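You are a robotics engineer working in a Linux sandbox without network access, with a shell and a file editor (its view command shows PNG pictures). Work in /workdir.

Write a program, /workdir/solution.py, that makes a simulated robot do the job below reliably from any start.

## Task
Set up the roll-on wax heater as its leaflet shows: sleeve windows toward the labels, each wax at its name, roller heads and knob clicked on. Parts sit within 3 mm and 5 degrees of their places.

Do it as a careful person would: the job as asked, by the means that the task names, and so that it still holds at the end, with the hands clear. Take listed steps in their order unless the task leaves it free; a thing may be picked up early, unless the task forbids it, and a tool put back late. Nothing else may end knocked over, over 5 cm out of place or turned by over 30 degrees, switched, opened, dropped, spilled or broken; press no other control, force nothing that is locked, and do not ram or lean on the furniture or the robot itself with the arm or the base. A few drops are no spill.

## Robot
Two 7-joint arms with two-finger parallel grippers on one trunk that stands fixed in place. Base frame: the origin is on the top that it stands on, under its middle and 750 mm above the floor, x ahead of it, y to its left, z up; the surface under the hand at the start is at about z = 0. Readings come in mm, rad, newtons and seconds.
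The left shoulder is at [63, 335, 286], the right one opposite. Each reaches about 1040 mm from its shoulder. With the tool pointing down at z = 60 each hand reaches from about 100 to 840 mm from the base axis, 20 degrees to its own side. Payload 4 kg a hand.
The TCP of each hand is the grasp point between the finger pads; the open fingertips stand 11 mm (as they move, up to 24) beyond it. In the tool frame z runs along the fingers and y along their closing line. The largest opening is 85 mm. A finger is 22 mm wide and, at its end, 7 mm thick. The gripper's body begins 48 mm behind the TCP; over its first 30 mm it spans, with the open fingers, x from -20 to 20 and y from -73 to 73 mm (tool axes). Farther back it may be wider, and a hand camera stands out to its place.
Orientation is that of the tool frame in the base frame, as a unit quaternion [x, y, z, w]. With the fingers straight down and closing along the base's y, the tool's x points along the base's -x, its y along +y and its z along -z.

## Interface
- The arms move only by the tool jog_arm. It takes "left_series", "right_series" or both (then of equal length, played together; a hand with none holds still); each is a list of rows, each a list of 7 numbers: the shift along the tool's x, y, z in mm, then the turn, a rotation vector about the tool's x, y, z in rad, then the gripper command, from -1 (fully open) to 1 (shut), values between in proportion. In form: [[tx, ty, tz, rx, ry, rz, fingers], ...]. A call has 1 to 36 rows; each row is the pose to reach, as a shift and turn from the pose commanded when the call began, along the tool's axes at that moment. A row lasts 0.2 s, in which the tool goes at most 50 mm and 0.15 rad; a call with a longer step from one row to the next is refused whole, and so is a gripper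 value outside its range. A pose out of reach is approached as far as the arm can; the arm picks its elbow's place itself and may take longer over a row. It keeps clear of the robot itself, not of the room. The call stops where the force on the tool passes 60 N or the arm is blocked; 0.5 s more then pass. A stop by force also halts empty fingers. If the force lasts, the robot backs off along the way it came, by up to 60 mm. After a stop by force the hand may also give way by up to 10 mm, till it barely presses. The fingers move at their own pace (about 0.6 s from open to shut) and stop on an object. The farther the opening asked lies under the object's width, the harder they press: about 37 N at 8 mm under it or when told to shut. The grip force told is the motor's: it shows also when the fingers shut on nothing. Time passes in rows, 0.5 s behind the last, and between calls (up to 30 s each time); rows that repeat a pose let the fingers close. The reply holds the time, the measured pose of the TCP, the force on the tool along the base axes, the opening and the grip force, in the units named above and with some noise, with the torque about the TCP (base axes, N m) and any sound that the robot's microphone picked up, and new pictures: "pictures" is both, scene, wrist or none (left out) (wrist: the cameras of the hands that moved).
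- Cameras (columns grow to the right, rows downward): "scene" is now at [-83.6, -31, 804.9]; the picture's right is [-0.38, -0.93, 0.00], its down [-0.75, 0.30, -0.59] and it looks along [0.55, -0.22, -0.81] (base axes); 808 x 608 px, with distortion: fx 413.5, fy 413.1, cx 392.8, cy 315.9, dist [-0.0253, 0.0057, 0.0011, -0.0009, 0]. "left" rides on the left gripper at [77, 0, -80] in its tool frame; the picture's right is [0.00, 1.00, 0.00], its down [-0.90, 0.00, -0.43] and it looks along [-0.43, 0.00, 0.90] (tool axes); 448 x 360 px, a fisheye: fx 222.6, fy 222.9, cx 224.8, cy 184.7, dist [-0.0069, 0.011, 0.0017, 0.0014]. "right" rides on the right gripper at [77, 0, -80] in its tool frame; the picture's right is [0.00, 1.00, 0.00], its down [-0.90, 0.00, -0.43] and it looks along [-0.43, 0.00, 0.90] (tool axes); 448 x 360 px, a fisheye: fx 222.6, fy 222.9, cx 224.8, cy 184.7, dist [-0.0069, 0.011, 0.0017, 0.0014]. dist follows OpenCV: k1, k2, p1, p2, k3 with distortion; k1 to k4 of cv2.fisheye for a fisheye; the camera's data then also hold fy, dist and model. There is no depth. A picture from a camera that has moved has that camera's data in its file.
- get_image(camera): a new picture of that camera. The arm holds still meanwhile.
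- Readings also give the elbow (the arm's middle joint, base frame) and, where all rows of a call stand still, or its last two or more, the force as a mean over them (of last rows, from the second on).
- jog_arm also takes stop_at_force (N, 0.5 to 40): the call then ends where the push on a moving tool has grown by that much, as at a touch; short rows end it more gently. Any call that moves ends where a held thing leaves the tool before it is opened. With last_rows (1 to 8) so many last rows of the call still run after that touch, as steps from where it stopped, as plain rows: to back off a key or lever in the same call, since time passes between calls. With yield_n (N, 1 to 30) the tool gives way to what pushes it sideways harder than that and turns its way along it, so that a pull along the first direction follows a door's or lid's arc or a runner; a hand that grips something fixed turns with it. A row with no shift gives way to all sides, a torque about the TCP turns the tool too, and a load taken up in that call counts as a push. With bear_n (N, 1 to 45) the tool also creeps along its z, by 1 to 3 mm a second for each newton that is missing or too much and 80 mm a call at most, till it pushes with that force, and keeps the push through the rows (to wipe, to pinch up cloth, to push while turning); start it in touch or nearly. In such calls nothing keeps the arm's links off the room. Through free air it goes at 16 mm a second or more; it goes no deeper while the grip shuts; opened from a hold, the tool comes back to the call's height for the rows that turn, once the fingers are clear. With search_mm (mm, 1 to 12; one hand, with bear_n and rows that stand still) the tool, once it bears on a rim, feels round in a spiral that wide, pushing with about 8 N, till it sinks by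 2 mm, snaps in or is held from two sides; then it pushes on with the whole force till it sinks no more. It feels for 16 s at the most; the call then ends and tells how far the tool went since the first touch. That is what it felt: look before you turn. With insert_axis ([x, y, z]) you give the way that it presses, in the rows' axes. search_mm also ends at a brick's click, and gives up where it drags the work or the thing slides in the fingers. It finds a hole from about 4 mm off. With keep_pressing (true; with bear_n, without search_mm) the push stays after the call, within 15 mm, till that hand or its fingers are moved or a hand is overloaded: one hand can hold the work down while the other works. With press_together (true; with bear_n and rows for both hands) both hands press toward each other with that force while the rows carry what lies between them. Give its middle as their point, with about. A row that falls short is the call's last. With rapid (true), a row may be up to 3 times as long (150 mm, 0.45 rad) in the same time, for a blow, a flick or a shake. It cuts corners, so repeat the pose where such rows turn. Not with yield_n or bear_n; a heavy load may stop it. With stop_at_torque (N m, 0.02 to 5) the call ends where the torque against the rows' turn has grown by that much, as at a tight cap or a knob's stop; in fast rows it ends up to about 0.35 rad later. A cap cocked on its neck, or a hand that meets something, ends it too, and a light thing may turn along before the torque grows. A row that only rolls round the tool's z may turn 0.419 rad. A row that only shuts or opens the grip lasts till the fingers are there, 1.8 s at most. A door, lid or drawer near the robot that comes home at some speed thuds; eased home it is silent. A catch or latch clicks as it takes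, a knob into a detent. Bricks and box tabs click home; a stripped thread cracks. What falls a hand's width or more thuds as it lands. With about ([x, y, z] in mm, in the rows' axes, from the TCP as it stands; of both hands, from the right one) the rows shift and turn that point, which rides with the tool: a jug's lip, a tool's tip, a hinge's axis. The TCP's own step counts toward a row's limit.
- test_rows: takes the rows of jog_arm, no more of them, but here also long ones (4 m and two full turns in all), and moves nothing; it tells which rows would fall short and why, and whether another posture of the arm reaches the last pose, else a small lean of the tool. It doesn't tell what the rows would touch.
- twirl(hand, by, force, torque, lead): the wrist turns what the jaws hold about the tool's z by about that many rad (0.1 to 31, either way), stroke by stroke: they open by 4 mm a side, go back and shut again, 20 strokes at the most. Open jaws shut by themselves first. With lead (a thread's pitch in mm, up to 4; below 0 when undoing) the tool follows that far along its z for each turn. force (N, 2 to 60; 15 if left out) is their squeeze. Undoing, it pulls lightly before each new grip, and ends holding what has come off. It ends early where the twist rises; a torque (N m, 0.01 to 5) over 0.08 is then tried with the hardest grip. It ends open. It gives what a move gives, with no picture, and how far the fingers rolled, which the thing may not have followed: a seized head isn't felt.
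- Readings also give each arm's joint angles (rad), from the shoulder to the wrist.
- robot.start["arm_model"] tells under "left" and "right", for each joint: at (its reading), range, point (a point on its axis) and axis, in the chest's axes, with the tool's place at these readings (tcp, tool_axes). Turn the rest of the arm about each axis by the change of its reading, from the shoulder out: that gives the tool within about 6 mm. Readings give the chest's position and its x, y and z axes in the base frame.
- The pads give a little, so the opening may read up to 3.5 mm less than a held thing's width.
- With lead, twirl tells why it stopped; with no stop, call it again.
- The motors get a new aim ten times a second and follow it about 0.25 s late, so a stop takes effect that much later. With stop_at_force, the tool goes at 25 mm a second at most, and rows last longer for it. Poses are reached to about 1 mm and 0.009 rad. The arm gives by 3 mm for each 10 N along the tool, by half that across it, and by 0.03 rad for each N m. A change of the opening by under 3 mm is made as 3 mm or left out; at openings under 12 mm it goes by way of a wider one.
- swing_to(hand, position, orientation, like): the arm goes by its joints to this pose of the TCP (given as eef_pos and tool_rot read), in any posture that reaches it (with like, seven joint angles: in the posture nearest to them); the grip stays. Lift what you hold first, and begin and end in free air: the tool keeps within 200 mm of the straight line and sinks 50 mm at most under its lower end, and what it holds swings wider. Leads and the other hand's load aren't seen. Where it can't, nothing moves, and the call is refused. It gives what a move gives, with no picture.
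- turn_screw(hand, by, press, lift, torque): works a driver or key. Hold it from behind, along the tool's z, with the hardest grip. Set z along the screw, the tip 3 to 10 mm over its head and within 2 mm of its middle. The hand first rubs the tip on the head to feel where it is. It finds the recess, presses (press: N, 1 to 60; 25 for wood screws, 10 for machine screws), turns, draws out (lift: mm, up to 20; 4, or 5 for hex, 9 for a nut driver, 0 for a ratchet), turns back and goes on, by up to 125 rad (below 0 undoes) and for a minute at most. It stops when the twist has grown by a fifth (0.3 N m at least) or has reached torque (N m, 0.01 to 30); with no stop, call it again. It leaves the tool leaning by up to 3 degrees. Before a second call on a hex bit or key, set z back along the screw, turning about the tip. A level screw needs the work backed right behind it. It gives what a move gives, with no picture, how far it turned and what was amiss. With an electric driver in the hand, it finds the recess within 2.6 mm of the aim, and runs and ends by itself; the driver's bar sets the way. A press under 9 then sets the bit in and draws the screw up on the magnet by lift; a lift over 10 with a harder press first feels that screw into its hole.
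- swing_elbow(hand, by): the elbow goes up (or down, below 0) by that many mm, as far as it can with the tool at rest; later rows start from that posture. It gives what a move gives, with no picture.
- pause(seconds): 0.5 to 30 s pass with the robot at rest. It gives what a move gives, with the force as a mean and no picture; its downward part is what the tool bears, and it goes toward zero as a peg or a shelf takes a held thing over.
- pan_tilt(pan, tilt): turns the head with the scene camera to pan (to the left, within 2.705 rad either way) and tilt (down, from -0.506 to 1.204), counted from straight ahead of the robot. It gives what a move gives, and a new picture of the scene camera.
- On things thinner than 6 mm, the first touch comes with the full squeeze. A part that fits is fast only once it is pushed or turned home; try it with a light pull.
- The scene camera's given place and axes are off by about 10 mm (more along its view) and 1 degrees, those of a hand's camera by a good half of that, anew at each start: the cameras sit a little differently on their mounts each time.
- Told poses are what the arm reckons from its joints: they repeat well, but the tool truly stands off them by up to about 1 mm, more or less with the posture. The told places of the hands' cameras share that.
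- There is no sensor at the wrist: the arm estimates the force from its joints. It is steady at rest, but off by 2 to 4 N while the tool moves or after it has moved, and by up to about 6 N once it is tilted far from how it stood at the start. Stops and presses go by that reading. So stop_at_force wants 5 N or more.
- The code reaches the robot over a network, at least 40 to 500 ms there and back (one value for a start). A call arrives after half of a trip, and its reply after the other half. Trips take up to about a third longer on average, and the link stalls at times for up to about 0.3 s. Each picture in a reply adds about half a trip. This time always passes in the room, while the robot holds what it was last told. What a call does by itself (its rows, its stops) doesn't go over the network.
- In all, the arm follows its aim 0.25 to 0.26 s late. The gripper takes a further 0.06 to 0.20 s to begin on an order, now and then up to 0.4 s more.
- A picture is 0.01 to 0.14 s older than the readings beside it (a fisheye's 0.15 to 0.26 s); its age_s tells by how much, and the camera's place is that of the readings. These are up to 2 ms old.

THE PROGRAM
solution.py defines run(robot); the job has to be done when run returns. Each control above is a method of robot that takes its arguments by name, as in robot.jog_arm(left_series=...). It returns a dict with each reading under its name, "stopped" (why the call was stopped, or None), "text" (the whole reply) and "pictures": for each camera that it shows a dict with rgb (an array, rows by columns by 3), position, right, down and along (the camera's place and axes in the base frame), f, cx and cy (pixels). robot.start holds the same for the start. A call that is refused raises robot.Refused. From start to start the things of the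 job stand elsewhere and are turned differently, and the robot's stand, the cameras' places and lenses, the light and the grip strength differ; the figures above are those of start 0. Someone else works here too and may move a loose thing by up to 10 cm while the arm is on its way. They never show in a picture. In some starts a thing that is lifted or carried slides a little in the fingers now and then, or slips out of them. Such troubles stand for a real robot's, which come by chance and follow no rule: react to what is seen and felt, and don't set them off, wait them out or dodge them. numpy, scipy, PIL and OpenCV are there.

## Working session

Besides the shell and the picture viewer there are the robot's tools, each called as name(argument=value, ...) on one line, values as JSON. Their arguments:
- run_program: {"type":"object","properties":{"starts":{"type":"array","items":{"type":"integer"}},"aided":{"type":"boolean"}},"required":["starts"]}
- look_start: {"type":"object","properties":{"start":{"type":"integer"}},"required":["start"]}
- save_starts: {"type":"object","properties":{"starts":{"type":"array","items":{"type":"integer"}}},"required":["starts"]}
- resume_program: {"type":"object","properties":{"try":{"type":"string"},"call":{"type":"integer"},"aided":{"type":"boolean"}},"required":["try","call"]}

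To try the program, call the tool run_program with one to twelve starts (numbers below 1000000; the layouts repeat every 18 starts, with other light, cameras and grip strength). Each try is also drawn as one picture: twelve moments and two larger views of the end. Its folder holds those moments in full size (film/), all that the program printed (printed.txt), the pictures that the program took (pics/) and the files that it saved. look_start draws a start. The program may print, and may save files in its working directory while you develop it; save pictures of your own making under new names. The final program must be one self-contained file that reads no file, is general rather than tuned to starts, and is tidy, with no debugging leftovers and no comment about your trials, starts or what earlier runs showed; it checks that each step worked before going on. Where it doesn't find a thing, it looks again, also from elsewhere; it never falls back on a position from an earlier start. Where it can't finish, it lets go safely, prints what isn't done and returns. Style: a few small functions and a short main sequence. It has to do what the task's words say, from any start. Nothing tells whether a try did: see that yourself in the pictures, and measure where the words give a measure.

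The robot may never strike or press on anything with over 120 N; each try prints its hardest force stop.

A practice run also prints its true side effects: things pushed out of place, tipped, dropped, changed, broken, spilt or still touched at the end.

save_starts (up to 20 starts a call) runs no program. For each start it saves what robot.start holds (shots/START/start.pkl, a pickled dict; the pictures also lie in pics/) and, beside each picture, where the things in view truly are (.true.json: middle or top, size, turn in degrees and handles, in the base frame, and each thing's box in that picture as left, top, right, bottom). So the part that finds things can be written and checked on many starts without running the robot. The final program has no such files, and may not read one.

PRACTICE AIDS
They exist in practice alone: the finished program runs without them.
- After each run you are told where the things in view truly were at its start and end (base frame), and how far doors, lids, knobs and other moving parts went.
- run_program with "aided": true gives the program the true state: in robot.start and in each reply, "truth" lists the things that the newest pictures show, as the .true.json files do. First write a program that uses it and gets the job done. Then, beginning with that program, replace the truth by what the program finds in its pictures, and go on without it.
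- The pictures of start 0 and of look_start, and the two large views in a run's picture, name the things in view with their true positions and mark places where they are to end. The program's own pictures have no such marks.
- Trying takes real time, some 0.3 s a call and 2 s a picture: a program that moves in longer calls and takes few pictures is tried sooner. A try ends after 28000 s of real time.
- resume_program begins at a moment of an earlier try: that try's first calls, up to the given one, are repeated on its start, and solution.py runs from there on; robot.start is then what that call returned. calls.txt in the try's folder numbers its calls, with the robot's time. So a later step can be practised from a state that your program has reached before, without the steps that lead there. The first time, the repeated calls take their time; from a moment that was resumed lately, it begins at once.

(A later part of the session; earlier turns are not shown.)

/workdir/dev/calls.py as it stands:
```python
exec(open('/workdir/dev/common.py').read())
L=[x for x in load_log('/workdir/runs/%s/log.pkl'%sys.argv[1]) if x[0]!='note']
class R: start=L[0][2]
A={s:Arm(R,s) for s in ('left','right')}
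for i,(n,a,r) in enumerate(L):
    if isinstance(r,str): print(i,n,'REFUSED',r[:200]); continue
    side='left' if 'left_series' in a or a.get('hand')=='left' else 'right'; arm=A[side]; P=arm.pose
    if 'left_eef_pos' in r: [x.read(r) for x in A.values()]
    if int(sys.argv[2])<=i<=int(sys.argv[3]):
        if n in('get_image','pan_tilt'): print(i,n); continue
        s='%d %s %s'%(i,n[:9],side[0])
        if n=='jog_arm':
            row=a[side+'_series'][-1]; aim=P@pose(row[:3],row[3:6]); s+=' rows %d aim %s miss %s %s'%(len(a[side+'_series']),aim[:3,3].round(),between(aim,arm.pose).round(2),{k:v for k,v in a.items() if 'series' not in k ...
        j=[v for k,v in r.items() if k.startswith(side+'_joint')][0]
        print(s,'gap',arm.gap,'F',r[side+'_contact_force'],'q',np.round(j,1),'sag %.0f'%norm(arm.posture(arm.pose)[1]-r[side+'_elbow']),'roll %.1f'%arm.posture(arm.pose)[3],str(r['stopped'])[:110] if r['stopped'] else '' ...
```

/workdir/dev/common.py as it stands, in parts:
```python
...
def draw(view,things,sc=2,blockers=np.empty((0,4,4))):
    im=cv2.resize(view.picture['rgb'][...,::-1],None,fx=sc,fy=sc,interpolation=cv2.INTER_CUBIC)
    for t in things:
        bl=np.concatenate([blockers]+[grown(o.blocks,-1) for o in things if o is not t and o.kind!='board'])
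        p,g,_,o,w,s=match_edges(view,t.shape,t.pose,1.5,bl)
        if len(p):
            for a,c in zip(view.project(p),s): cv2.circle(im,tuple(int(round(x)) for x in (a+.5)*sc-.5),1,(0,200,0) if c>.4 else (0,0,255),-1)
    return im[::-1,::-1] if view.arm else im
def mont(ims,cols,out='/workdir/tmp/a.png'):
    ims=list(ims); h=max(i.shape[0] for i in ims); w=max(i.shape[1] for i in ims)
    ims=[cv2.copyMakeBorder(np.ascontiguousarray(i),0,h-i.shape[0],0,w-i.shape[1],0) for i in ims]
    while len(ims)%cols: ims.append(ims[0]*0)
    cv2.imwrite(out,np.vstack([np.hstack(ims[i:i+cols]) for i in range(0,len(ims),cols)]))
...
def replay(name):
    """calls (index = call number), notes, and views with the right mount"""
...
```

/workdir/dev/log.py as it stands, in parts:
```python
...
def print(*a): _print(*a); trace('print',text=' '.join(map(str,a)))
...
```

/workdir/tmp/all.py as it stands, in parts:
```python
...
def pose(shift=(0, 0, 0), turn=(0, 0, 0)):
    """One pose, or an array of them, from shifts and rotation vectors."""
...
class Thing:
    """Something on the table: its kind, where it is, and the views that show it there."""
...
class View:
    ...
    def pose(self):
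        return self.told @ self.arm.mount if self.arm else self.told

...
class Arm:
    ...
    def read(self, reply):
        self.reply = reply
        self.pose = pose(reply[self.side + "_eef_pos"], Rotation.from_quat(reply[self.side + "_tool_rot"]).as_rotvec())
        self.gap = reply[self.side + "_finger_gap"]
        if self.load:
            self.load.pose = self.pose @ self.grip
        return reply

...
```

run_program(starts=[0,5,10,11,14,16], aided=true)

```text
start 0: the program ran to its end; ended at 1452 s after 565 calls; force stops 0; side effects: none; picture: runs/014_start0/film.png
truly, at the start (base frame, mm): heater dock middle [496.0, -281.0, 32.0], turned -45.0 degrees; heating sleeve middle [187.0, -156.0, 52.0], turned 122.0 degrees; honey roll-on cartridge middle [505.0, -488.0, 63.0], turned -19.0 degrees; roller cover middle [325.0, -254.0, 20.0], turned 103.0 degrees; heating sleeve middle [237.0, -81.0, 52.0], turned -45.0 degrees; rose roll-on cartridge middle [760.0, -655.0, 13.0], turned -91.0 degrees; roller cover middle [272.0, -185.0, 20.0], turned -62.0 degrees; heating sleeve middle [269.0, 6.0, 52.0], turned -165.0 degrees; aloe roll-on cartridge middle [368.0, -451.0, 13.0], turned -84.0 degrees; roller cover middle [347.0, -131.0, 20.0], turned -16.0 degrees; roller head middle [562.0, -540.0, 23.0], turned -55.0 degrees; roller head middle [642.0, -492.0, 23.0], turned -63.0 degrees; roller head middle [689.0, -437.0, 23.0], turned -79.0 degrees; heat knob middle [392.0, -288.0, 18.0], turned 68.0 degrees; wax heater leaflet middle [571.0, -106.0, 133.0], turned -46.0 degrees; wax board middle [467.0, -311.0, 4.0], turned -45.0 degrees
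truly, at the end (base frame, mm): heater dock middle [497.0, -281.0, 32.0], turned -45.0 degrees; heating sleeve middle [549.0, -322.0, 68.0], turned -45.0 degrees; honey roll-on cartridge middle [429.0, -201.0, 89.0], turned -45.0 degrees; roller cover middle [549.0, -322.0, 160.0], turned 134.0 degrees; heating sleeve middle [429.0, -201.0, 68.0], turned -45.0 degrees; rose roll-on cartridge middle [489.0, -262.0, 89.0], turned 135.0 degrees; roller cover middle [489.0, -262.0, 160.0], turned -45.0 degrees; heating sleeve middle [489.0, -262.0, 68.0], turned -45.0 degrees; aloe roll-on cartridge middle [548.0, -322.0, 89.0], turned 134.0 degrees; roller cover middle [430.0, -201.0, 160.0], turned 135.0 degrees; roller head middle [429.0, -201.0, 150.0], turned -45.0 degrees; roller head middle [548.0, -322.0, 150.0], turned -46.0 degrees; roller head middle [489.0, -262.0, 150.0], turned -45.0 degrees; heat knob middle [591.0, -369.0, 54.0], turned 105.0 degrees
aloe cartridge: the aloe slipped out of the fingers
aloe cartridge: the aloe slipped out of the fingers
The heater is set up.

start 5: the program ran to its end; ended at 1603 s after 653 calls; force stops 0; side effects: none; picture: runs/014_start5/film.png
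truly, at the start (base frame, mm): heater dock middle [426.0, -211.0, 32.0], turned -45.0 degrees; heating sleeve middle [93.0, -182.0, 44.0], turned 14.0 degrees; honey roll-on cartridge middle [461.0, -379.0, 63.0], turned 148.0 degrees; roller cover middle [202.0, -102.0, 20.0], turned -101.0 degrees; heating sleeve middle [57.0, 70.0, 19.0], turned -129.0 degrees; rose roll-on cartridge middle [613.0, -614.0, 55.0], turned -83.0 degrees; roller cover middle [340.0, -319.0, 20.0], turned 98.0 degrees; heating sleeve middle [190.0, 90.0, 52.0], turned -92.0 degrees; aloe roll-on cartridge middle [758.0, -358.0, 13.0], turned -20.0 degrees; roller cover middle [315.0, -28.0, 20.0], turned -77.0 degrees; roller head middle [473.0, -476.0, 20.0], turned 152.0 degrees; roller head middle [599.0, -401.0, 23.0], turned -142.0 degrees; roller head middle [632.0, -338.0, 23.0], turned 144.0 degrees; heat knob middle [296.0, -203.0, 18.0], turned -124.0 degrees; wax heater leaflet middle [550.0, -47.0, 133.0], turned -46.0 degrees; wax board middle [396.0, -240.0, 4.0], turned -45.0 degrees
truly, at the end (base frame, mm): heater dock middle [427.0, -210.0, 32.0], turned -45.0 degrees; heating sleeve middle [418.0, -191.0, 68.0], turned -45.0 degrees; honey roll-on cartridge middle [357.0, -130.0, 89.0], turned -45.0 degrees; roller cover middle [357.0, -130.0, 160.0], turned -46.0 degrees; heating sleeve middle [478.0, -250.0, 68.0], turned -45.0 degrees; rose roll-on cartridge middle [418.0, -192.0, 89.0], turned -45.0 degrees; roller cover middle [478.0, -250.0, 160.0], turned 135.0 degrees; heating sleeve middle [357.0, -130.0, 68.0], turned -45.0 degrees; aloe roll-on cartridge middle [478.0, -250.0, 89.0], turned -45.0 degrees; roller cover middle [418.0, -192.0, 160.0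], turned 135.0 degrees; roller head middle [418.0, -192.0, 150.0], turned 135.0 degrees; roller head middle [357.0, -130.0, 150.0], turned 134.0 degrees; roller head middle [478.0, -250.0, 150.0], turned -45.0 degrees; heat knob middle [520.0, -298.0, 54.0], turned -84.0 degrees
aloe cartridge: the aloe slipped out of the fingers
aloe roller head: the head slipped out of the fingers
The heater is set up.

start 10: the program ran to its end; ended at 1301 s after 529 calls; force stops 0; side effects: none; picture: runs/014_start10/film.png
truly, at the start (base frame, mm): heater dock middle [496.0, 281.0, 32.0], turned -135.0 degrees; heating sleeve middle [591.0, 566.0, 52.0], turned -70.0 degrees; honey roll-on cartridge middle [276.0, 63.0, 63.0], turned 1.0 degrees; roller cover middle [550.0, 501.0, 20.0], turned 12.0 degrees; heating sleeve middle [697.0, 541.0, 52.0], turned -135.0 degrees; rose roll-on cartridge middle [81.0, 165.0, 25.0], turned 145.0 degrees; roller cover middle [619.0, 470.0, 20.0], turned -135.0 degrees; heating sleeve middle [838.0, 370.0, 44.0], turned -85.0 degrees; aloe roll-on cartridge middle [210.0, -55.0, 13.0], turned 166.0 degrees; roller cover middle [668.0, 421.0, 20.0], turned -135.0 degrees; roller head middle [349.0, 267.0, 23.0], turned -134.0 degrees; roller head middle [308.0, 159.0, 23.0], turned -135.0 degrees; roller head middle [366.0, 50.0, 20.0], turned 146.0 degrees; heat knob middle [453.0, 422.0, 18.0], turned 104.0 degrees; wax heater leaflet middle [645.0, 151.0, 133.0], turned -138.0 degrees; client towel middle [143.0, -137.0, 29.0], its own corners [[43.0, -102.0, 3.0], [175.0, -136.0, 3.0], [273.0, -212.0, 3.0], [53.0, -80.0, 29.0]], 19% lying open
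truly, at the end (base frame, mm): heater dock middle [498.0, 281.0, 32.0], turned -135.0 degrees; heating sleeve middle [578.0, 350.0, 68.0], turned -135.0 degrees; honey roll-on cartridge middle [578.0, 350.0, 89.0], turned 45.0 degrees; roller cover middle [459.0, 229.0, 160.0], turned 45.0 degrees; heating sleeve middle [518.0, 290.0, 68.0], turned -134.0 degrees; rose roll-on cartridge middle [518.0, 290.0, 89.0], turned 46.0 degrees; roller cover middle [578.0, 350.0, 160.0], turned -135.0 degrees; heating sleeve middle [458.0, 229.0, 68.0], turned -135.0 degrees; aloe roll-on cartridge middle [458.0, 229.0, 89.0], turned -134.0 degrees; roller cover middle [519.0, 290.0, 160.0], turned -133.0 degrees; roller head middle [518.0, 290.0, 150.0], turned -133.0 degrees; roller head middle [578.0, 350.0, 151.0], turned 45.0 degrees; roller head middle [458.0, 229.0, 150.0], turned 45.0 degrees; heat knob middle [410.0, 188.0, 54.0], turned -150.0 degrees; gel polish bottle middle [552.0, -358.0, 171.0], turned 139.0 degrees; gel polish bottle middle [599.0, -405.0, 171.0], turned 131.0 degrees
aloe sleeve: the fingers shut to 71 mm, which is not the sleeve
aloe sleeve: the fingers shut to 71 mm, which is not the sleeve
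aloe sleeve: the fingers shut to 71 mm, which is not the sleeve
aloe sleeve: the fingers shut to 71 mm, which is not the sleeve
The heater is set up.

start 11: the program ran to its end; ended at 1257 s after 504 calls; force stops 1, the hardest at 60 N; side effects: none; picture: runs/014_start11/film.png
truly, at the start (base frame, mm): heater dock middle [390.0, -246.0, 32.0], turned -45.0 degrees; heating sleeve middle [79.0, -98.0, 52.0], turned -45.0 degrees; honey roll-on cartridge middle [682.0, -468.0, 63.0], turned 65.0 degrees; roller cover middle [175.0, -216.0, 20.0], turned 46.0 degrees; heating sleeve middle [131.0, -46.0, 52.0], turned -45.0 degrees; rose roll-on cartridge middle [432.0, -552.0, 55.0], turned 100.0 degrees; roller cover middle [199.0, -262.0, 19.0], turned 52.0 degrees; heating sleeve middle [288.0, 53.0, 44.0], turned 40.0 degrees; aloe roll-on cartridge middle [591.0, -455.0, 63.0], turned 92.0 degrees; roller cover middle [300.0, -52.0, 16.0], turned 137.0 degrees; roller head middle [378.0, -424.0, 23.0], turned 66.0 degrees; roller head middle [513.0, -435.0, 23.0], turned -45.0 degrees; roller head middle [562.0, -385.0, 23.0], turned -45.0 degrees; heat knob middle [139.0, -182.0, 18.0], turned -128.0 degrees; wax heater leaflet middle [534.0, -103.0, 133.0], turned -45.0 degrees; practice nail stick middle [706.0, 98.0, 4.0], turned -125.0 degrees
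truly, at the end (base frame, mm): heater dock middle [391.0, -246.0, 32.0], turned -45.0 degrees; heating sleeve middle [443.0, -286.0, 68.0], turned -45.0 degrees; honey roll-on cartridge middle [323.0, -166.0, 89.0], turned -45.0 degrees; roller cover middle [383.0, -226.0, 160.0], turned -44.0 degrees; heating sleeve middle [383.0, -226.0, 68.0], turned -44.0 degrees; rose roll-on cartridge middle [382.0, -225.0, 89.0], turned 136.0 degrees; roller cover middle [322.0, -166.0, 160.0], turned -45.0 degrees; heating sleeve middle [323.0, -166.0, 68.0], turned -45.0 degrees; aloe roll-on cartridge middle [443.0, -286.0, 89.0], turned 135.0 degrees; roller cover middle [443.0, -286.0, 160.0], turned 136.0 degrees; roller head middle [443.0, -286.0, 150.0], turned 135.0 degrees; roller head middle [382.0, -225.0, 150.0], turned -44.0 degrees; roller head middle [323.0, -166.0, 151.0], turned 135.0 degrees; heat knob middle [485.0, -333.0, 54.0], turned 32.0 degrees
aloe cover: the fingers shut to 48 mm, which is not the cover
The heater is set up.

start 14: the program ran to its end; ended at 1148 s after 480 calls; force stops 0; side effects: none; picture: runs/014_start14/film.png
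truly, at the start (base frame, mm): heater dock middle [496.0, 282.0, 32.0], turned -135.0 degrees; heating sleeve middle [644.0, 593.0, 52.0], turned -135.0 degrees; honey roll-on cartridge middle [247.0, 10.0, 63.0], turned -65.0 degrees; roller cover middle [621.0, 478.0, 20.0], turned 39.0 degrees; heating sleeve middle [696.0, 541.0, 52.0], turned -135.0 degrees; rose roll-on cartridge middle [157.0, 197.0, 55.0], turned -146.0 degrees; roller cover middle [405.0, 401.0, 19.0], turned 6.0 degrees; heating sleeve middle [880.0, 376.0, 44.0], turned -69.0 degrees; aloe roll-on cartridge middle [187.0, -29.0, 17.0], turned -19.0 degrees; roller cover middle [668.0, 421.0, 20.0], turned -135.0 degrees; roller head middle [356.0, 289.0, 23.0], turned -39.0 degrees; roller head middle [295.0, 140.0, 23.0], turned -40.0 degrees; roller head middle [367.0, 86.0, 23.0], turned 176.0 degrees; heat knob middle [491.0, 463.0, 18.0], turned 149.0 degrees; wax board middle [466.0, 311.0, 4.0], turned -135.0 degrees; wax heater leaflet middle [670.0, 170.0, 133.0], turned -142.0 degrees
truly, at the end (base frame, mm): heater dock middle [497.0, 282.0, 32.0], turned -135.0 degrees; heating sleeve middle [577.0, 350.0, 68.0], turned -135.0 degrees; honey roll-on cartridge middle [577.0, 350.0, 89.0], turned 45.0 degrees; roller cover middle [517.0, 290.0, 160.0], turned 45.0 degrees; heating sleeve middle [517.0, 290.0, 68.0], turned -135.0 degrees; rose roll-on cartridge middle [517.0, 290.0, 89.0], turned -135.0 degrees; roller cover middle [456.0, 230.0, 160.0], turned 44.0 degrees; heating sleeve middle [457.0, 230.0, 68.0], turned -135.0 degrees; aloe roll-on cartridge middle [457.0, 230.0, 89.0], turned -135.0 degrees; roller cover middle [577.0, 349.0, 160.0], turned -135.0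 degrees; roller head middle [517.0, 290.0, 151.0], turned -135.0 degrees; roller head middle [457.0, 230.0, 150.0], turned 44.0 degrees; roller head middle [577.0, 350.0, 151.0], turned -135.0 degrees; heat knob middle [409.0, 188.0, 54.0], turned -175.0 degrees; gel polish bottle middle [552.0, -358.0, 171.0], turned 139.0 degrees; gel polish bottle middle [599.0, -405.0, 171.0], turned 131.0 degrees
The heater is set up.

start 16: the program ran to its end; ended at 2587 s after 850 calls; force stops 0; side effects: none; picture: runs/014_start16/film.png
truly, at the start (base frame, mm): heater dock middle [508.0, -289.0, 32.0], turned 140.0 degrees; heating sleeve middle [193.0, -151.0, 52.0], turned 153.0 degrees; honey roll-on cartridge middle [755.0, -373.0, 15.0], turned -11.0 degrees; roller cover middle [258.0, -209.0, 20.0], turned -45.0 degrees; heating sleeve middle [237.0, -81.0, 52.0], turned -45.0 degrees; rose roll-on cartridge middle [519.0, -598.0, 55.0], turned -103.0 degrees; roller cover middle [392.0, -341.0, 20.0], turned 77.0 degrees; heating sleeve middle [350.0, 119.0, 44.0], turned 27.0 degrees; aloe roll-on cartridge middle [798.0, -514.0, 63.0], turned 34.0 degrees; roller cover middle [375.0, -100.0, 20.0], turned -163.0 degrees; roller head middle [537.0, -491.0, 23.0], turned -138.0 degrees; roller head middle [634.0, -498.0, 23.0], turned -137.0 degrees; roller head middle [668.0, -421.0, 23.0], turned -45.0 degrees; heat knob middle [315.0, -238.0, 18.0], turned -118.0 degrees; wax heater leaflet middle [640.0, -138.0, 133.0], turned -45.0 degrees; wax board middle [467.0, -311.0, 4.0], turned -45.0 degrees
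truly, at the end (base frame, mm): heater dock middle [509.0, -289.0, 32.0], turned 140.0 degrees; heating sleeve middle [454.0, -253.0, 68.0], turned 140.0 degrees; honey roll-on cartridge middle [755.0, -373.0, 15.0], turned -11.0 degrees; roller cover middle [258.0, -209.0, 20.0], turned -45.0 degrees; heating sleeve middle [584.0, -363.0, 68.0], turned 140.0 degrees; rose roll-on cartridge middle [519.0, -598.0, 55.0], turned -103.0 degrees; roller cover middle [392.0, -341.0, 20.0], turned 77.0 degrees; heating sleeve middle [520.0, -308.0, 68.0], turned 140.0 degrees; aloe roll-on cartridge middle [798.0, -514.0, 63.0], turned 34.0 degrees; roller cover middle [375.0, -100.0, 20.0], turned -163.0 degrees; roller head middle [537.0, -491.0, 23.0], turned -138.0 degrees; roller head middle [634.0, -498.0, 23.0], turned -137.0 degrees; roller head middle [668.0, -421.0, 23.0], turned -45.0 degrees; heat knob middle [408.0, -210.0, 54.0], turned -50.0 degrees
honey cartridge: the right arm fell short of its aim
honey cartridge: no honey is to be seen
honey cartridge: no honey is to be seen
honey cartridge: no honey is to be seen
honey cartridge: no honey is to be seen
honey cartridge: the right arm fell short of its aim
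honey cartridge: no honey is to be seen
honey cartridge: no honey is to be seen
honey cartridge: no honey is to be seen
honey cartridge: no honey is to be seen
honey cartridge: no honey is to be seen
honey cartridge: the right arm fell short of its aim
Stopped: the honey cartridge could not be seated
Not done: honey cartridge, rose cartridge, aloe cartridge, honey roller head, rose roller head, aloe roller head, honey cover, rose cover, aloe cover
```

```bash
cd /workdir; awk 'NR%6==1{printf "%s; ",$0}' tmp/mem.txt; echo; python3 dev/notes.py 014_start16 0 260 stock,inspect,print | cut -c1-140; python3 dev/calls.py 014_start11 0 999 | grep -n "60 N\|REFUSED\|block" | cut -c1-330; python3 dev/notes.py 014_start10 100 200 move,pick,shut | cut -c1-170
```

```text
05:36:49 325 0 0.54; 05:42:49 1715 18 0.95; 05:48:49 1753 18 0.63; 05:54:50 1881 18 0.61; 06:00:50 1431 12 0.45; 06:06:50 851 6 0.32; 06:12:50 606 3 0.30; 06:18:50 592 3 0.19; 
45 stock things=
   dock 0.80 [ 509. -290.    8.] yaw 140 tilt 0
   leaflet 1.00 [ 572. -206.    0.] yaw -44 tilt 0
   knob 0.85 [ 315. -239.    8.] yaw 108 tilt 1
   sleeve 0.83 [351. 120.  -0.] yaw 27 tilt 1
   sleeve 0.80 [238. -82.   8.] yaw -45 tilt 0
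   sleeve 0.79 [ 193. -151.    9.] yaw 153 tilt 0
   cover 0.76 [ 258. -209.    7.] yaw 135 tilt 2
   rose 0.76 [ 519. -598.    0.] yaw 77 tilt 0
   head 0.73 [ 633. -498.    9.] yaw 43 tilt 1
   cover 0.72 [ 391. -342.    7.] yaw 77 tilt 2
   cover 0.72 [ 374. -101.    7.] yaw 17 tilt 1
   aloe 0.70 [ 798. -515.    8.] yaw 34 tilt 0
   head 0.70 [ 668. -421.    9.] yaw 135 tilt 2
   head 0.65 [ 535. -491.    9.] yaw 42 tilt 15
   honey 0.47 [ 738. -460.   12.] yaw 169 tilt 88
   board 0.69 [ 467. -311.   -1.] yaw -45 tilt 0 mount=[ 0.6 -2.8 -4.8] y-0 t1
50 inspect kind=knob lost=False found=0.79 [ 314.7 -238.5    8.1] y105 t0
82 inspect kind=sleeve lost=False found=0.74 [237.3 -81.5   8.5] y-45 t0
107 inspect kind=sleeve lost=False found=0.70 [350.5 119.2   0.3] y27 t0
131 inspect kind=sleeve lost=False found=0.77 [ 193.2 -150.9    8.3] y152 t0
158 inspect kind=honey lost=False found=None
188 inspect kind=honey lost=False found=None
203 print text=honey cartridge: the right arm fell short of its aim
237 inspect kind=honey lost=False found=None
448:447 jog_arm r rows 1 aim [300. -52.  39.] miss [-1.16 -1.25 -7.21 -0.02 -0.    0.  ]  gap 48.1 F [-5.3, -2.9, 12.3] q [ 0.7  0.6 -0.2  2.1  0.3  0.5  0.1] sag 42 roll 0.4 stopped in row 1 (right hand): the force on the tool passed its limit at 60 N (the readings are from after the 
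109 move name=rose sleeve side=left cost=2.84 seats=True grip=[ 5.   0.  90.7] y180 t165 end=[517.  289.8  24. ] y-135 t0 part=[696.9 540.9   8.2] y-135 t0
111 pick n=68 score=0.83 off=[0.4 0.1 -0.2 | -0.1 0.2 0.1]
114 shut gap=38.00 off=[-0.0 -0.1 -0.4 | -0.1 0.0 0.3]
132 move name=aloe sleeve side=left cost=7.74 seats=False grip=[-0.  -2.3 90.5] y90 t165 end=[496.4 424.3   8.3] y-135 t0 part=[838.6 369.9   0.2] y-85 t0
134 pick n=68 score=0.73 off=[-0.2 -0.1 -0.1 | 0.1 0.0 0.1]
137 shut gap=71.20 off=[0.2 -0.9 -0.6 | -0.1 -0.0 0.1]
145 move name=aloe sleeve side=left cost=6.81 seats=False grip=[-0.  -2.3 90.5] y90 t165 end=[496.4 424.3   8.3] y-135 t0 part=[838.1 371.1   0.1] y-85 t0
147 pick n=68 score=0.73 off=[0.2 0.2 -0.1 | 0.0 0.0 0.0]
150 shut gap=71.20 off=[0.1 0.1 -0.8 | 0.2 -0.2 0.2]
157 move name=aloe sleeve side=left cost=6.84 seats=False grip=[-0.  -2.3 90.5] y90 t165 end=[496.4 424.3   8.3] y-135 t0 part=[838.6 370.9   0. ] y-84 t0
159 pick n=68 score=0.76 off=[0.1 0.0 -0.1 | 0.1 0.0 -0.2]
162 shut gap=71.20 off=[1.0 -0.3 -0.8 | -0.2 0.2 0.1]
169 move name=aloe sleeve side=left cost=6.65 seats=False grip=[-0.  -2.3 90.5] y90 t165 end=[496.4 424.3   8.3] y-135 t0 part=[838.5 371.3   0. ] y-84 t0
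171 pick n=68 score=0.71 off=[0.3 0.1 -0.1 | 0.0 0.1 -0.1]
174 shut gap=71.20 off=[0.8 0.6 -0.3 | -0.1 -0.1 0.2]
181 move name=aloe sleeve side=left cost=6.63 seats=False grip=[-22.2   0.   66.2] y180 t135 end=[662.6 569.1   7.9] y-15 t0 part=[839.  370.6   0. ] y-84 t0
184 pick n=111 score=0.61 off=[1.1 0.6 0.5 | -0.1 -0.0 0.1]
187 shut gap=38.00 off=[0.1 0.2 -0.9 | -0.2 -0.4 -0.1]
```

```bash
cd /workdir && python3 dev/notes.py 014_start11 436 470 inspect,move,pick,shut,print | cut -c1-170; python3 dev/calls.py 014_start11 443 449 | cut -c1-200; python3 - <<'E'
exec(open('/workdir/dev/common.py').read())
C,N,V,A=replay('014_start11'); ims=[]
for i in [i for i in V if 436<i<458]:
    v=V[i]; print(i,[(t['centre'],t['yaw'],t['tilt']) for t in v.truth if 'cover' in t['name'] and t['centre'][2]<60])
mv=[d for t,d in N if t=='move' and 436<d['call']<447][0]
for i in [i for i in V if 436<i<447][-3:]: ims.append(draw(V[i],[Thing('cover',mv['part'])],1.3))
C,N,V,A=replay('014_start16')
vs=sorted([v for i,v in V.items() if v.arm and i<160],key=lambda v:norm(v.pose[:3,3]-(755,-373,15)))[:3]
for v in vs: ims.append(cv2.resize(v.picture['rgb'][::-1,::-1,::-1],None,fx=1.3,fy=1.3))
mont([i[30:400,70:510] for i in ims],3)
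E
```

```text
441 inspect kind=cover lost=False found=0.69 [298.5 -54.4   4.2] y137 t16
441 move name=aloe cover side=right cost=9.99 seats=False grip=[ 0.   5.8 33.5] y-90 t165 end=[ 559.7 -557.4    8.7] y135 t0 part=[298.5 -54.4   4.2] y137 t16
444 pick n=44 score=0.59 off=[0.6 0.8 -0.2 | -0.1 0.1 0.3]
447 shut gap=48.10 off=[-1.0 -0.7 -7.9 | -1.0 -0.1 0.1]
450 print text=aloe cover: the fingers shut to 48 mm, which is not the cover
456 inspect kind=cover lost=False found=0.76 [309.1 -56.7   0. ] y134 t0
456 move name=aloe cover side=left cost=8.43 seats=False grip=[ 0.   0.  25.3] y90 t180 end=[233.7 -62.9   7.4] y-75 t0 part=[309.1 -56.7   0. ] y134 t0
463 pick n=70 score=0.53 off=[0.2 0.9 -0.0 | -0.1 0.0 0.6]
466 shut gap=56.10 off=[0.3 -0.3 -0.4 | 0.1 0.1 0.2]
443 swing_elb r gap 73.9 F [0.3, -0.4, 1.3] q [ 0.7  0.5 -0.3  2.1  0.3  0.6  0.2] sag 50 roll 0.4  
444 get_image
445 jog_arm r rows 3 aim [299. -51.  78.] miss [ 0.18 -0.09  0.48  0.   -0.   -0.  ]  gap 73.9 F [-0.1, -0.7, 1.7] q [ 0.7  0.5 -0.3  2.1  0.3  0.6  0.2] sag 49 roll 0.4  
446 jog_arm r rows 10 aim [299. -52.  38.] miss [ 0.14  0.52 -0.7  -0.    0.    0.  ] {'stop_at_force': 9} gap 73.9 F [1.4, 0.0, 2.0] q [ 0.7  0.6 -0.2  2.1  0.3  0.5  0.1] sag 45 roll 0.4  
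447 jog_arm r rows 1 aim [300. -52.  39.] miss [-1.16 -1.25 -7.21 -0.02 -0.    0.  ]  gap 48.1 F [-5.3, -2.9, 12.3] q [ 0.7  0.6 -0.2  2.1  0.3  0.5  0.1] sag 42 roll 0.4 stopped in row 1 (right hand)
448 jog_arm r rows 1 aim [298. -52.  46.] miss [ 0.15 -0.25  0.19  0.    0.    0.  ]  gap 73.3 F [-0.6, -1.1, 1.6] q [ 0.7  0.6 -0.2  2.1  0.3  0.5  0.1] sag 43 roll 0.4  
449 jog_arm r rows 4 aim [296. -51.  96.] miss [0.28 1.45 2.41 0.01 0.01 0.  ]  gap 73.3 F [0.4, -1.9, 0.7] q [ 0.7  0.5 -0.3  2.1  0.3  0.6  0.2] sag 49 roll 0.4  
437 [([300.0, -52.0, 16.0], 136.0, 17)]
441 [([300.0, -52.0, 16.0], 136.0, 17)]
444 [([300.0, -52.0, 16.0], 136.0, 17)]
453 [([309.0, -57.0, 12.0], 134.0, 0)]
456 [([309.0, -57.0, 12.0], 134.0, 0)]
```

View /workdir/tmp/a.png

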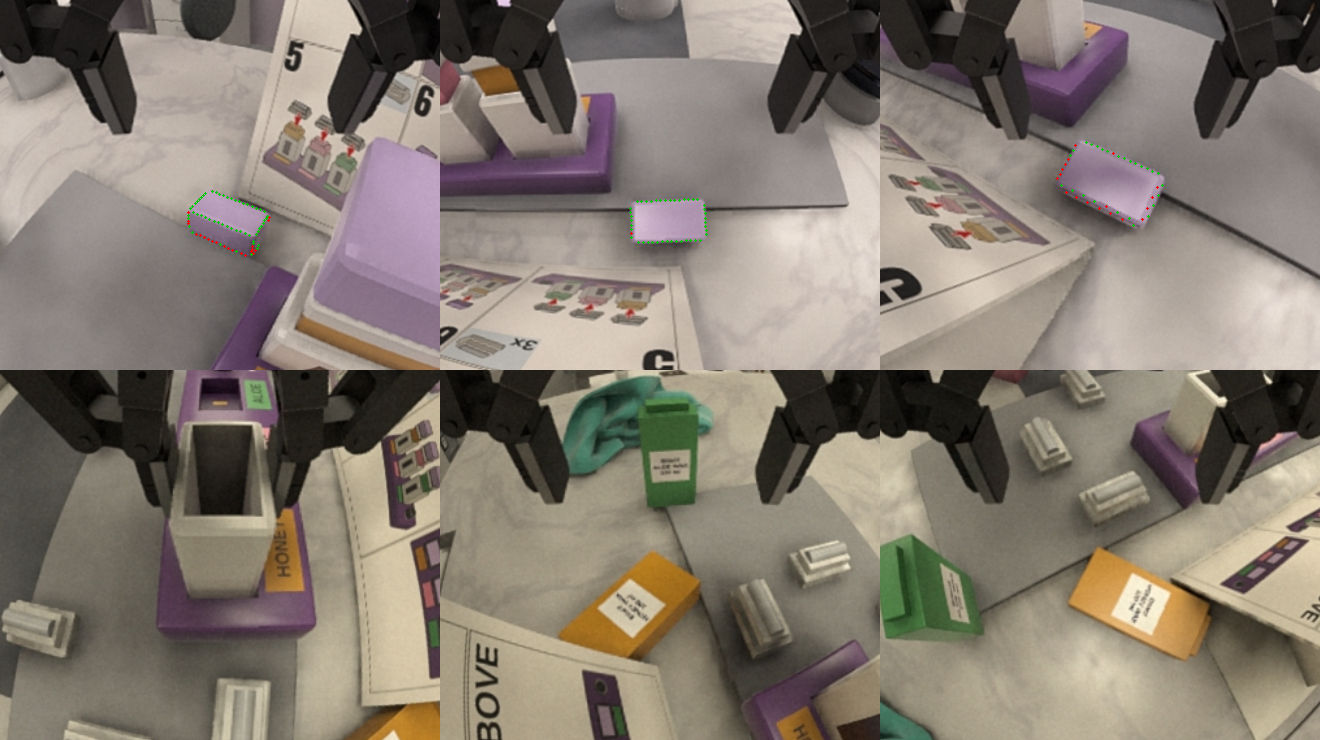

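```bash
cd /workdir && wc -l src/*.py && cat src/a_geometry.py src/b_shapes.py
```

```text
   97 src/a_geometry.py
  118 src/b_shapes.py
  297 src/c_vision.py
  152 src/d_arm.py
  266 src/e_bench.py
  145 src/f_plan.py
  303 src/g_job.py
 1378 total
"""Sets up the roll-on wax heater in the leaflet's order: knob, sleeves, cartridges, heads, covers.

Every thing is a small solid model whose edges are fitted to the hand cameras' pictures.
Lengths are in mm, angles in rad; a pose is a 4 x 4 matrix in the base frame.
"""
from collections import namedtuple
from functools import cache, cached_property
from itertools import product

import cv2
import numpy as np
from numpy.linalg import inv, norm
from scipy.optimize import least_squares
from scipy.spatial.transform import Rotation

X, Y, Z = np.eye(3)
PI = np.pi
NOTHING = np.empty((0, 4, 4))


class Trouble(Exception):
    """A step did not work; the message says what was seen or felt."""


# ---------------------------------------------------------------- geometry

def unit(v):
    return v / np.maximum(norm(v, axis=-1, keepdims=True), 1e-9)


def dot(a, b):
    return np.sum(a * b, axis=-1)


def pose(shift=(0, 0, 0), turn=(0, 0, 0)):
    """One pose, or an array of them, from shifts and rotation vectors."""
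    shift, turn = np.broadcast_arrays(np.array(shift, float), np.array(turn, float))
    T = np.tile(np.eye(4), shift.shape[:-1] + (1, 1))
    T[..., :3, :3] = Rotation.from_rotvec(turn.reshape(-1, 3).copy()).as_matrix().reshape(shift.shape + (3,))
    T[..., :3, 3] = shift
    return T


def frame(x, y, z, origin):
    """The pose (or poses) with these axes and this origin."""
    top = np.stack(np.broadcast_arrays(x, y, z, origin), -1)
    return np.concatenate([top, np.broadcast_to([0., 0, 0, 1], top.shape[:-2] + (1, 4))], -2)


def between(A, B):
    """The shift and turn that lead from pose A to pose B, in A's axes."""
    T = inv(A) @ B
    return np.concatenate([T[..., :3, 3], Rotation.from_matrix(T[..., :3, :3]).as_rotvec()], -1)


def place(T, points):
    return points @ T[:3, :3].T + T[:3, 3]


def raised(T, by):
    return pose(np.multiply.outer(by, Z)) @ T


def block(xs, ys, zs):
    """A box between these bounds, as the matrix that maps the cube -1..1 onto it."""
    bounds = np.sort(np.array([xs, ys, zs], float))
    return frame(*np.diag(bounds[:, 1] - bounds[:, 0]) / 2, bounds.mean(1))


def grown(blocks, by):
    out = blocks.copy()
    out[..., :3, :3] *= np.maximum(1 + by / norm(out[..., :3, :3], axis=-2, keepdims=True), .01)
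    return out


def clearance(moving, fixed, enough=30):
    """For each row of moving blocks, a lower bound of its distance from the fixed blocks."""
    span = abs(moving[..., :3, :3]).sum(-1)[:, :, None] + abs(fixed[:, :3, :3]).sum(-1)
    apart = (abs(moving[:, :, None, :3, 3] - fixed[:, :3, 3]) - span).max(-1)
    row, i, j = np.nonzero(apart < enough)
    a, b = moving[row, i, :3].swapaxes(1, 2), fixed[j, :3].swapaxes(1, 2)
    crossed = np.cross(a[:, :3, None], b[:, None, :3]).reshape(-1, 9, 3) + 1e-4 * Z
    axes = unit(np.concatenate([a[:, :3], b[:, :3], crossed], 1)).swapaxes(1, 2)
    gaps = abs((a[:, 3:] - b[:, 3:]) @ axes)[:, 0] - abs(a[:, :3] @ axes).sum(1) - abs(b[:, :3] @ axes).sum(1)
    least = np.full(len(moving), float(enough))
    np.minimum.at(least, row, gaps.max(1))
    return least


def crossed_by(points, eye, blocks):
    """Which of the blocks (rows) lie between each point (columns) and the eye."""
    into = inv(blocks)
    start = points @ into[:, :3, :3].swapaxes(1, 2) + into[:, None, :3, 3]
    way = (into[:, :3, :3] @ eye + into[:, :3, 3])[:, None] - start + 1e-9
    low, high = (-1 - start) / way, (1 - start) / way
    return np.minimum(np.maximum(low, high).min(2), 1) > np.maximum(np.minimum(low, high).max(2), 0)


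# ---------------------------------------------------------------- models of the things

HUES = {"honey": (37, 20, .16), "rose": (340, 24, .13), "aloe": (128, 28, .13), "violet": (278, 30, .07),
        "teal": (172, 18, .25)}         # hue and its tolerance in degrees, least saturation
COLOURS = [*HUES, "grey", "ink", "dark"]                # "dark" means darker than what lies around it
FRONT, BACK, UNDER = pose(turn=PI / 2 * X), pose(turn=-PI / 2 * X), pose(turn=PI * X)
POCKETS = {"honey": -105, "rose": -20, "aloe": 65}
BOARD_TOP = 8.


def rectangle(length, width, x=0, y=0):
    return np.array([(-1, -1), (1, -1), (1, 1), (-1, 1)]) * (length / 2, width / 2) + (x, y)


def circle(diameter, x=0, y=0):
    angles = np.arange(16) * PI / 8
    return np.c_[np.cos(angles), np.sin(angles)] * diameter / 2 / np.cos(PI / 16) + (x, y)


def prism(outline, low, high, colour, chamfer=0., at=np.eye(4)):
    """The edges and the block of a solid; where low equals high, the edges of a flat patch."""
    corners = np.c_[outline, np.zeros(len(outline))]
    ahead = np.roll(corners, -1, 0)
    outward = unit(np.cross(ahead - corners, Z))
    style, edges = "patch" if low == high else "sharp" if len(outline) == 4 else "round", []
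    for a, b, out, before in zip(corners, ahead, outward, np.roll(outward, 1, 0)):
        edges.append((a + high * Z, b + high * Z, Z, out))
        if low < high:
            edges += [(a + low * Z, b + low * Z, -Z, out), (a + low * Z, a + high * Z, before, out)]
    edges = [(*place(at, np.array([a, b])), at[:3, :3] @ m, at[:3, :3] @ n, chamfer, style, COLOURS.index(colour))
             for a, b, m, n in edges]
    return edges, at @ block(*zip(outline.min(0), outline.max(0)), (low, high)) if low < high else None


class Shape:
    """A thing's solid blocks, and points sampled along its edges. Its origin is the middle of its foot."""

    def __init__(self, spacing, *pieces):
        rows, blocks = [], []
        for edges, solid in pieces:
            blocks += [] if solid is None else [solid]
            for a, b, m, n, chamfer, style, colour in edges:
                length, inset = norm(b - a), 1 + chamfer
                count = max(int(length / spacing), 1)
                rows += [(a + unit(b - a) * (inset + (length - 2 * inset) * (k + .5) / count), unit(b - a), m, n,
                          chamfer, style, colour, len(blocks) - 1) for k in range(count)]
        (self.points, self.along, self.face, self.other_face, self.chamfer, self.style, self.colour,
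         self.owner) = map(np.array, zip(*rows))
        self.blocks = np.array(blocks)
        self.middle = self.blocks[0, :3, 3]
        self.size = 2 * norm(self.blocks[0, :3, :3], axis=0)

    def outline(self, eye):
        """The edge points as they look from the eye, the way into their faces, their slack, and which show."""
        sight = unit(eye - self.points)
        a, b = dot(sight, self.face), dot(sight, self.other_face)
        patch, swap = self.style == "patch", ((b > a) & (self.style != "patch"))[:, None]
        shown, averted = np.where(swap, self.other_face, self.face), np.where(swap, self.face, self.other_face)
        crease = (np.minimum(a, b) > 0) & ~patch
        wide = self.chamfer > .012 * norm(eye - self.points, axis=1)    # such a chamfer shows as two lines
        share = np.where(crease, np.where(wide, np.arange(len(a)) % 2, .5), a + b > 0)[:, None]
        points = self.points - self.chamfer[:, None] * (share * shown + (1 - share) * averted)
        smooth = self.style == "round"
        shows = np.where(smooth, a * b < 0, dot(sight, shown) > .15)
        return points, np.where(smooth[:, None], -shown, -averted), self.chamfer * crease * np.where(wide, .15, .6), shows


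def cartridge(wax):
    return Shape(5, prism(rectangle(50, 26), 0, 102, wax, .7),
                 prism(rectangle(36, 34, 0, 50), 13, 13, "grey", at=FRONT),
                 prism(rectangle(36, 34, 0, -50), 13, 13, "grey", at=BACK),
                 prism(rectangle(35.5, 13.5), 102, 110, wax))


SHEET = pose(turn=np.radians(62) * X)   # the leaflet's face; on it, the rows (from, to, height) of print and of paper
PRINTED = [(-195, -60, 288), (-40, 105, 288), (-190, -115, 194), (-95, -35, 168), (15, 85, 178), (115, 185, 175),
           (120, 170, 208), (-185, -115, 38), (-85, -15, 36), (15, 85, 62), (115, 190, 65)]
BLANK = [(-190, -110, 232), (-90, -10, 234), (10, 190, 238), (-190, -120, 158), (10, 90, 148), (110, 190, 148),
         (-170, -50, 112), (10, 190, 112), (-190, 0, 10), (10, 90, 24), (110, 190, 28)]
SHAPES = {
    "dock": Shape(6, prism(rectangle(310, 90), 0, 36, "violet", 3),
                  *(prism(rectangle(63, 39, x, 8), 36, 36, "dark") for x in POCKETS.values()),
                  *(prism(rectangle(56, 22, x, -27), 36.2, 36.2, wax) for wax, x in POCKETS.items())),
    "board": Shape(20, prism(rectangle(760, 200), 0, BOARD_TOP, "grey")),
    "leaflet": Shape(99, prism(rectangle(436, 312, 0, 150), -100, 8, "grey", at=SHEET),
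                     prism(rectangle(436, 210, 0, 97), 0, 10, "grey")),
    "knob": Shape(2.8, prism(circle(29.6), 0, 16.5, "dark"), prism(circle(26), 19, 19, "grey"),
                  prism(rectangle(6, 6), 0, 0, "dark", at=UNDER)),
    "sleeve": Shape(5, prism(rectangle(62, 38), 0, 88, "grey", 3), prism(rectangle(51, 27), 88, 88, "dark"),
                    prism(rectangle(18, 42, 0, 52), 19, 19, "dark", at=FRONT)),
    **{wax: cartridge(wax) for wax in POCKETS},
    "head": Shape(4, prism(rectangle(56, 32), 0, 12, "grey", 1.8),
                  prism(rectangle(36.5, 14.5), 0, 0, "dark", at=UNDER),
                  prism(rectangle(48, 22), 12, 22, "grey"),
                  prism(circle(12, 0, 23), -22, 22, "grey", at=frame(Y, Z, X, 0 * X))),
    "cover": Shape(4, prism(rectangle(56, 32), 0, 24, "violet", 2.2), prism(rectangle(49, 23), 0, 0, "dark", at=UNDER)),
}
PARTS = [kind for kind in SHAPES if kind not in ("dock", "board", "leaflet")]
RESTS = [0 * X, PI / 2 * X, PI / 2 * Y]                 # standing, on the broad side, on the narrow side


class Thing:
    """Something on the table: its kind, where it is, and the views that show it there."""

    def __init__(self, kind, where, views=()):
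        self.kind, self.shape, self.pose, self.views = kind, SHAPES[kind], where, list(views)
        self.score = 0.                 # how well the views bear it out; 0 once it is lost
        self.holders = []               # what it was put into

    @property
    def blocks(self):
        return self.pose @ self.shape.blocks

    @property
    def middle(self):
        return place(self.pose, self.shape.middle)
```

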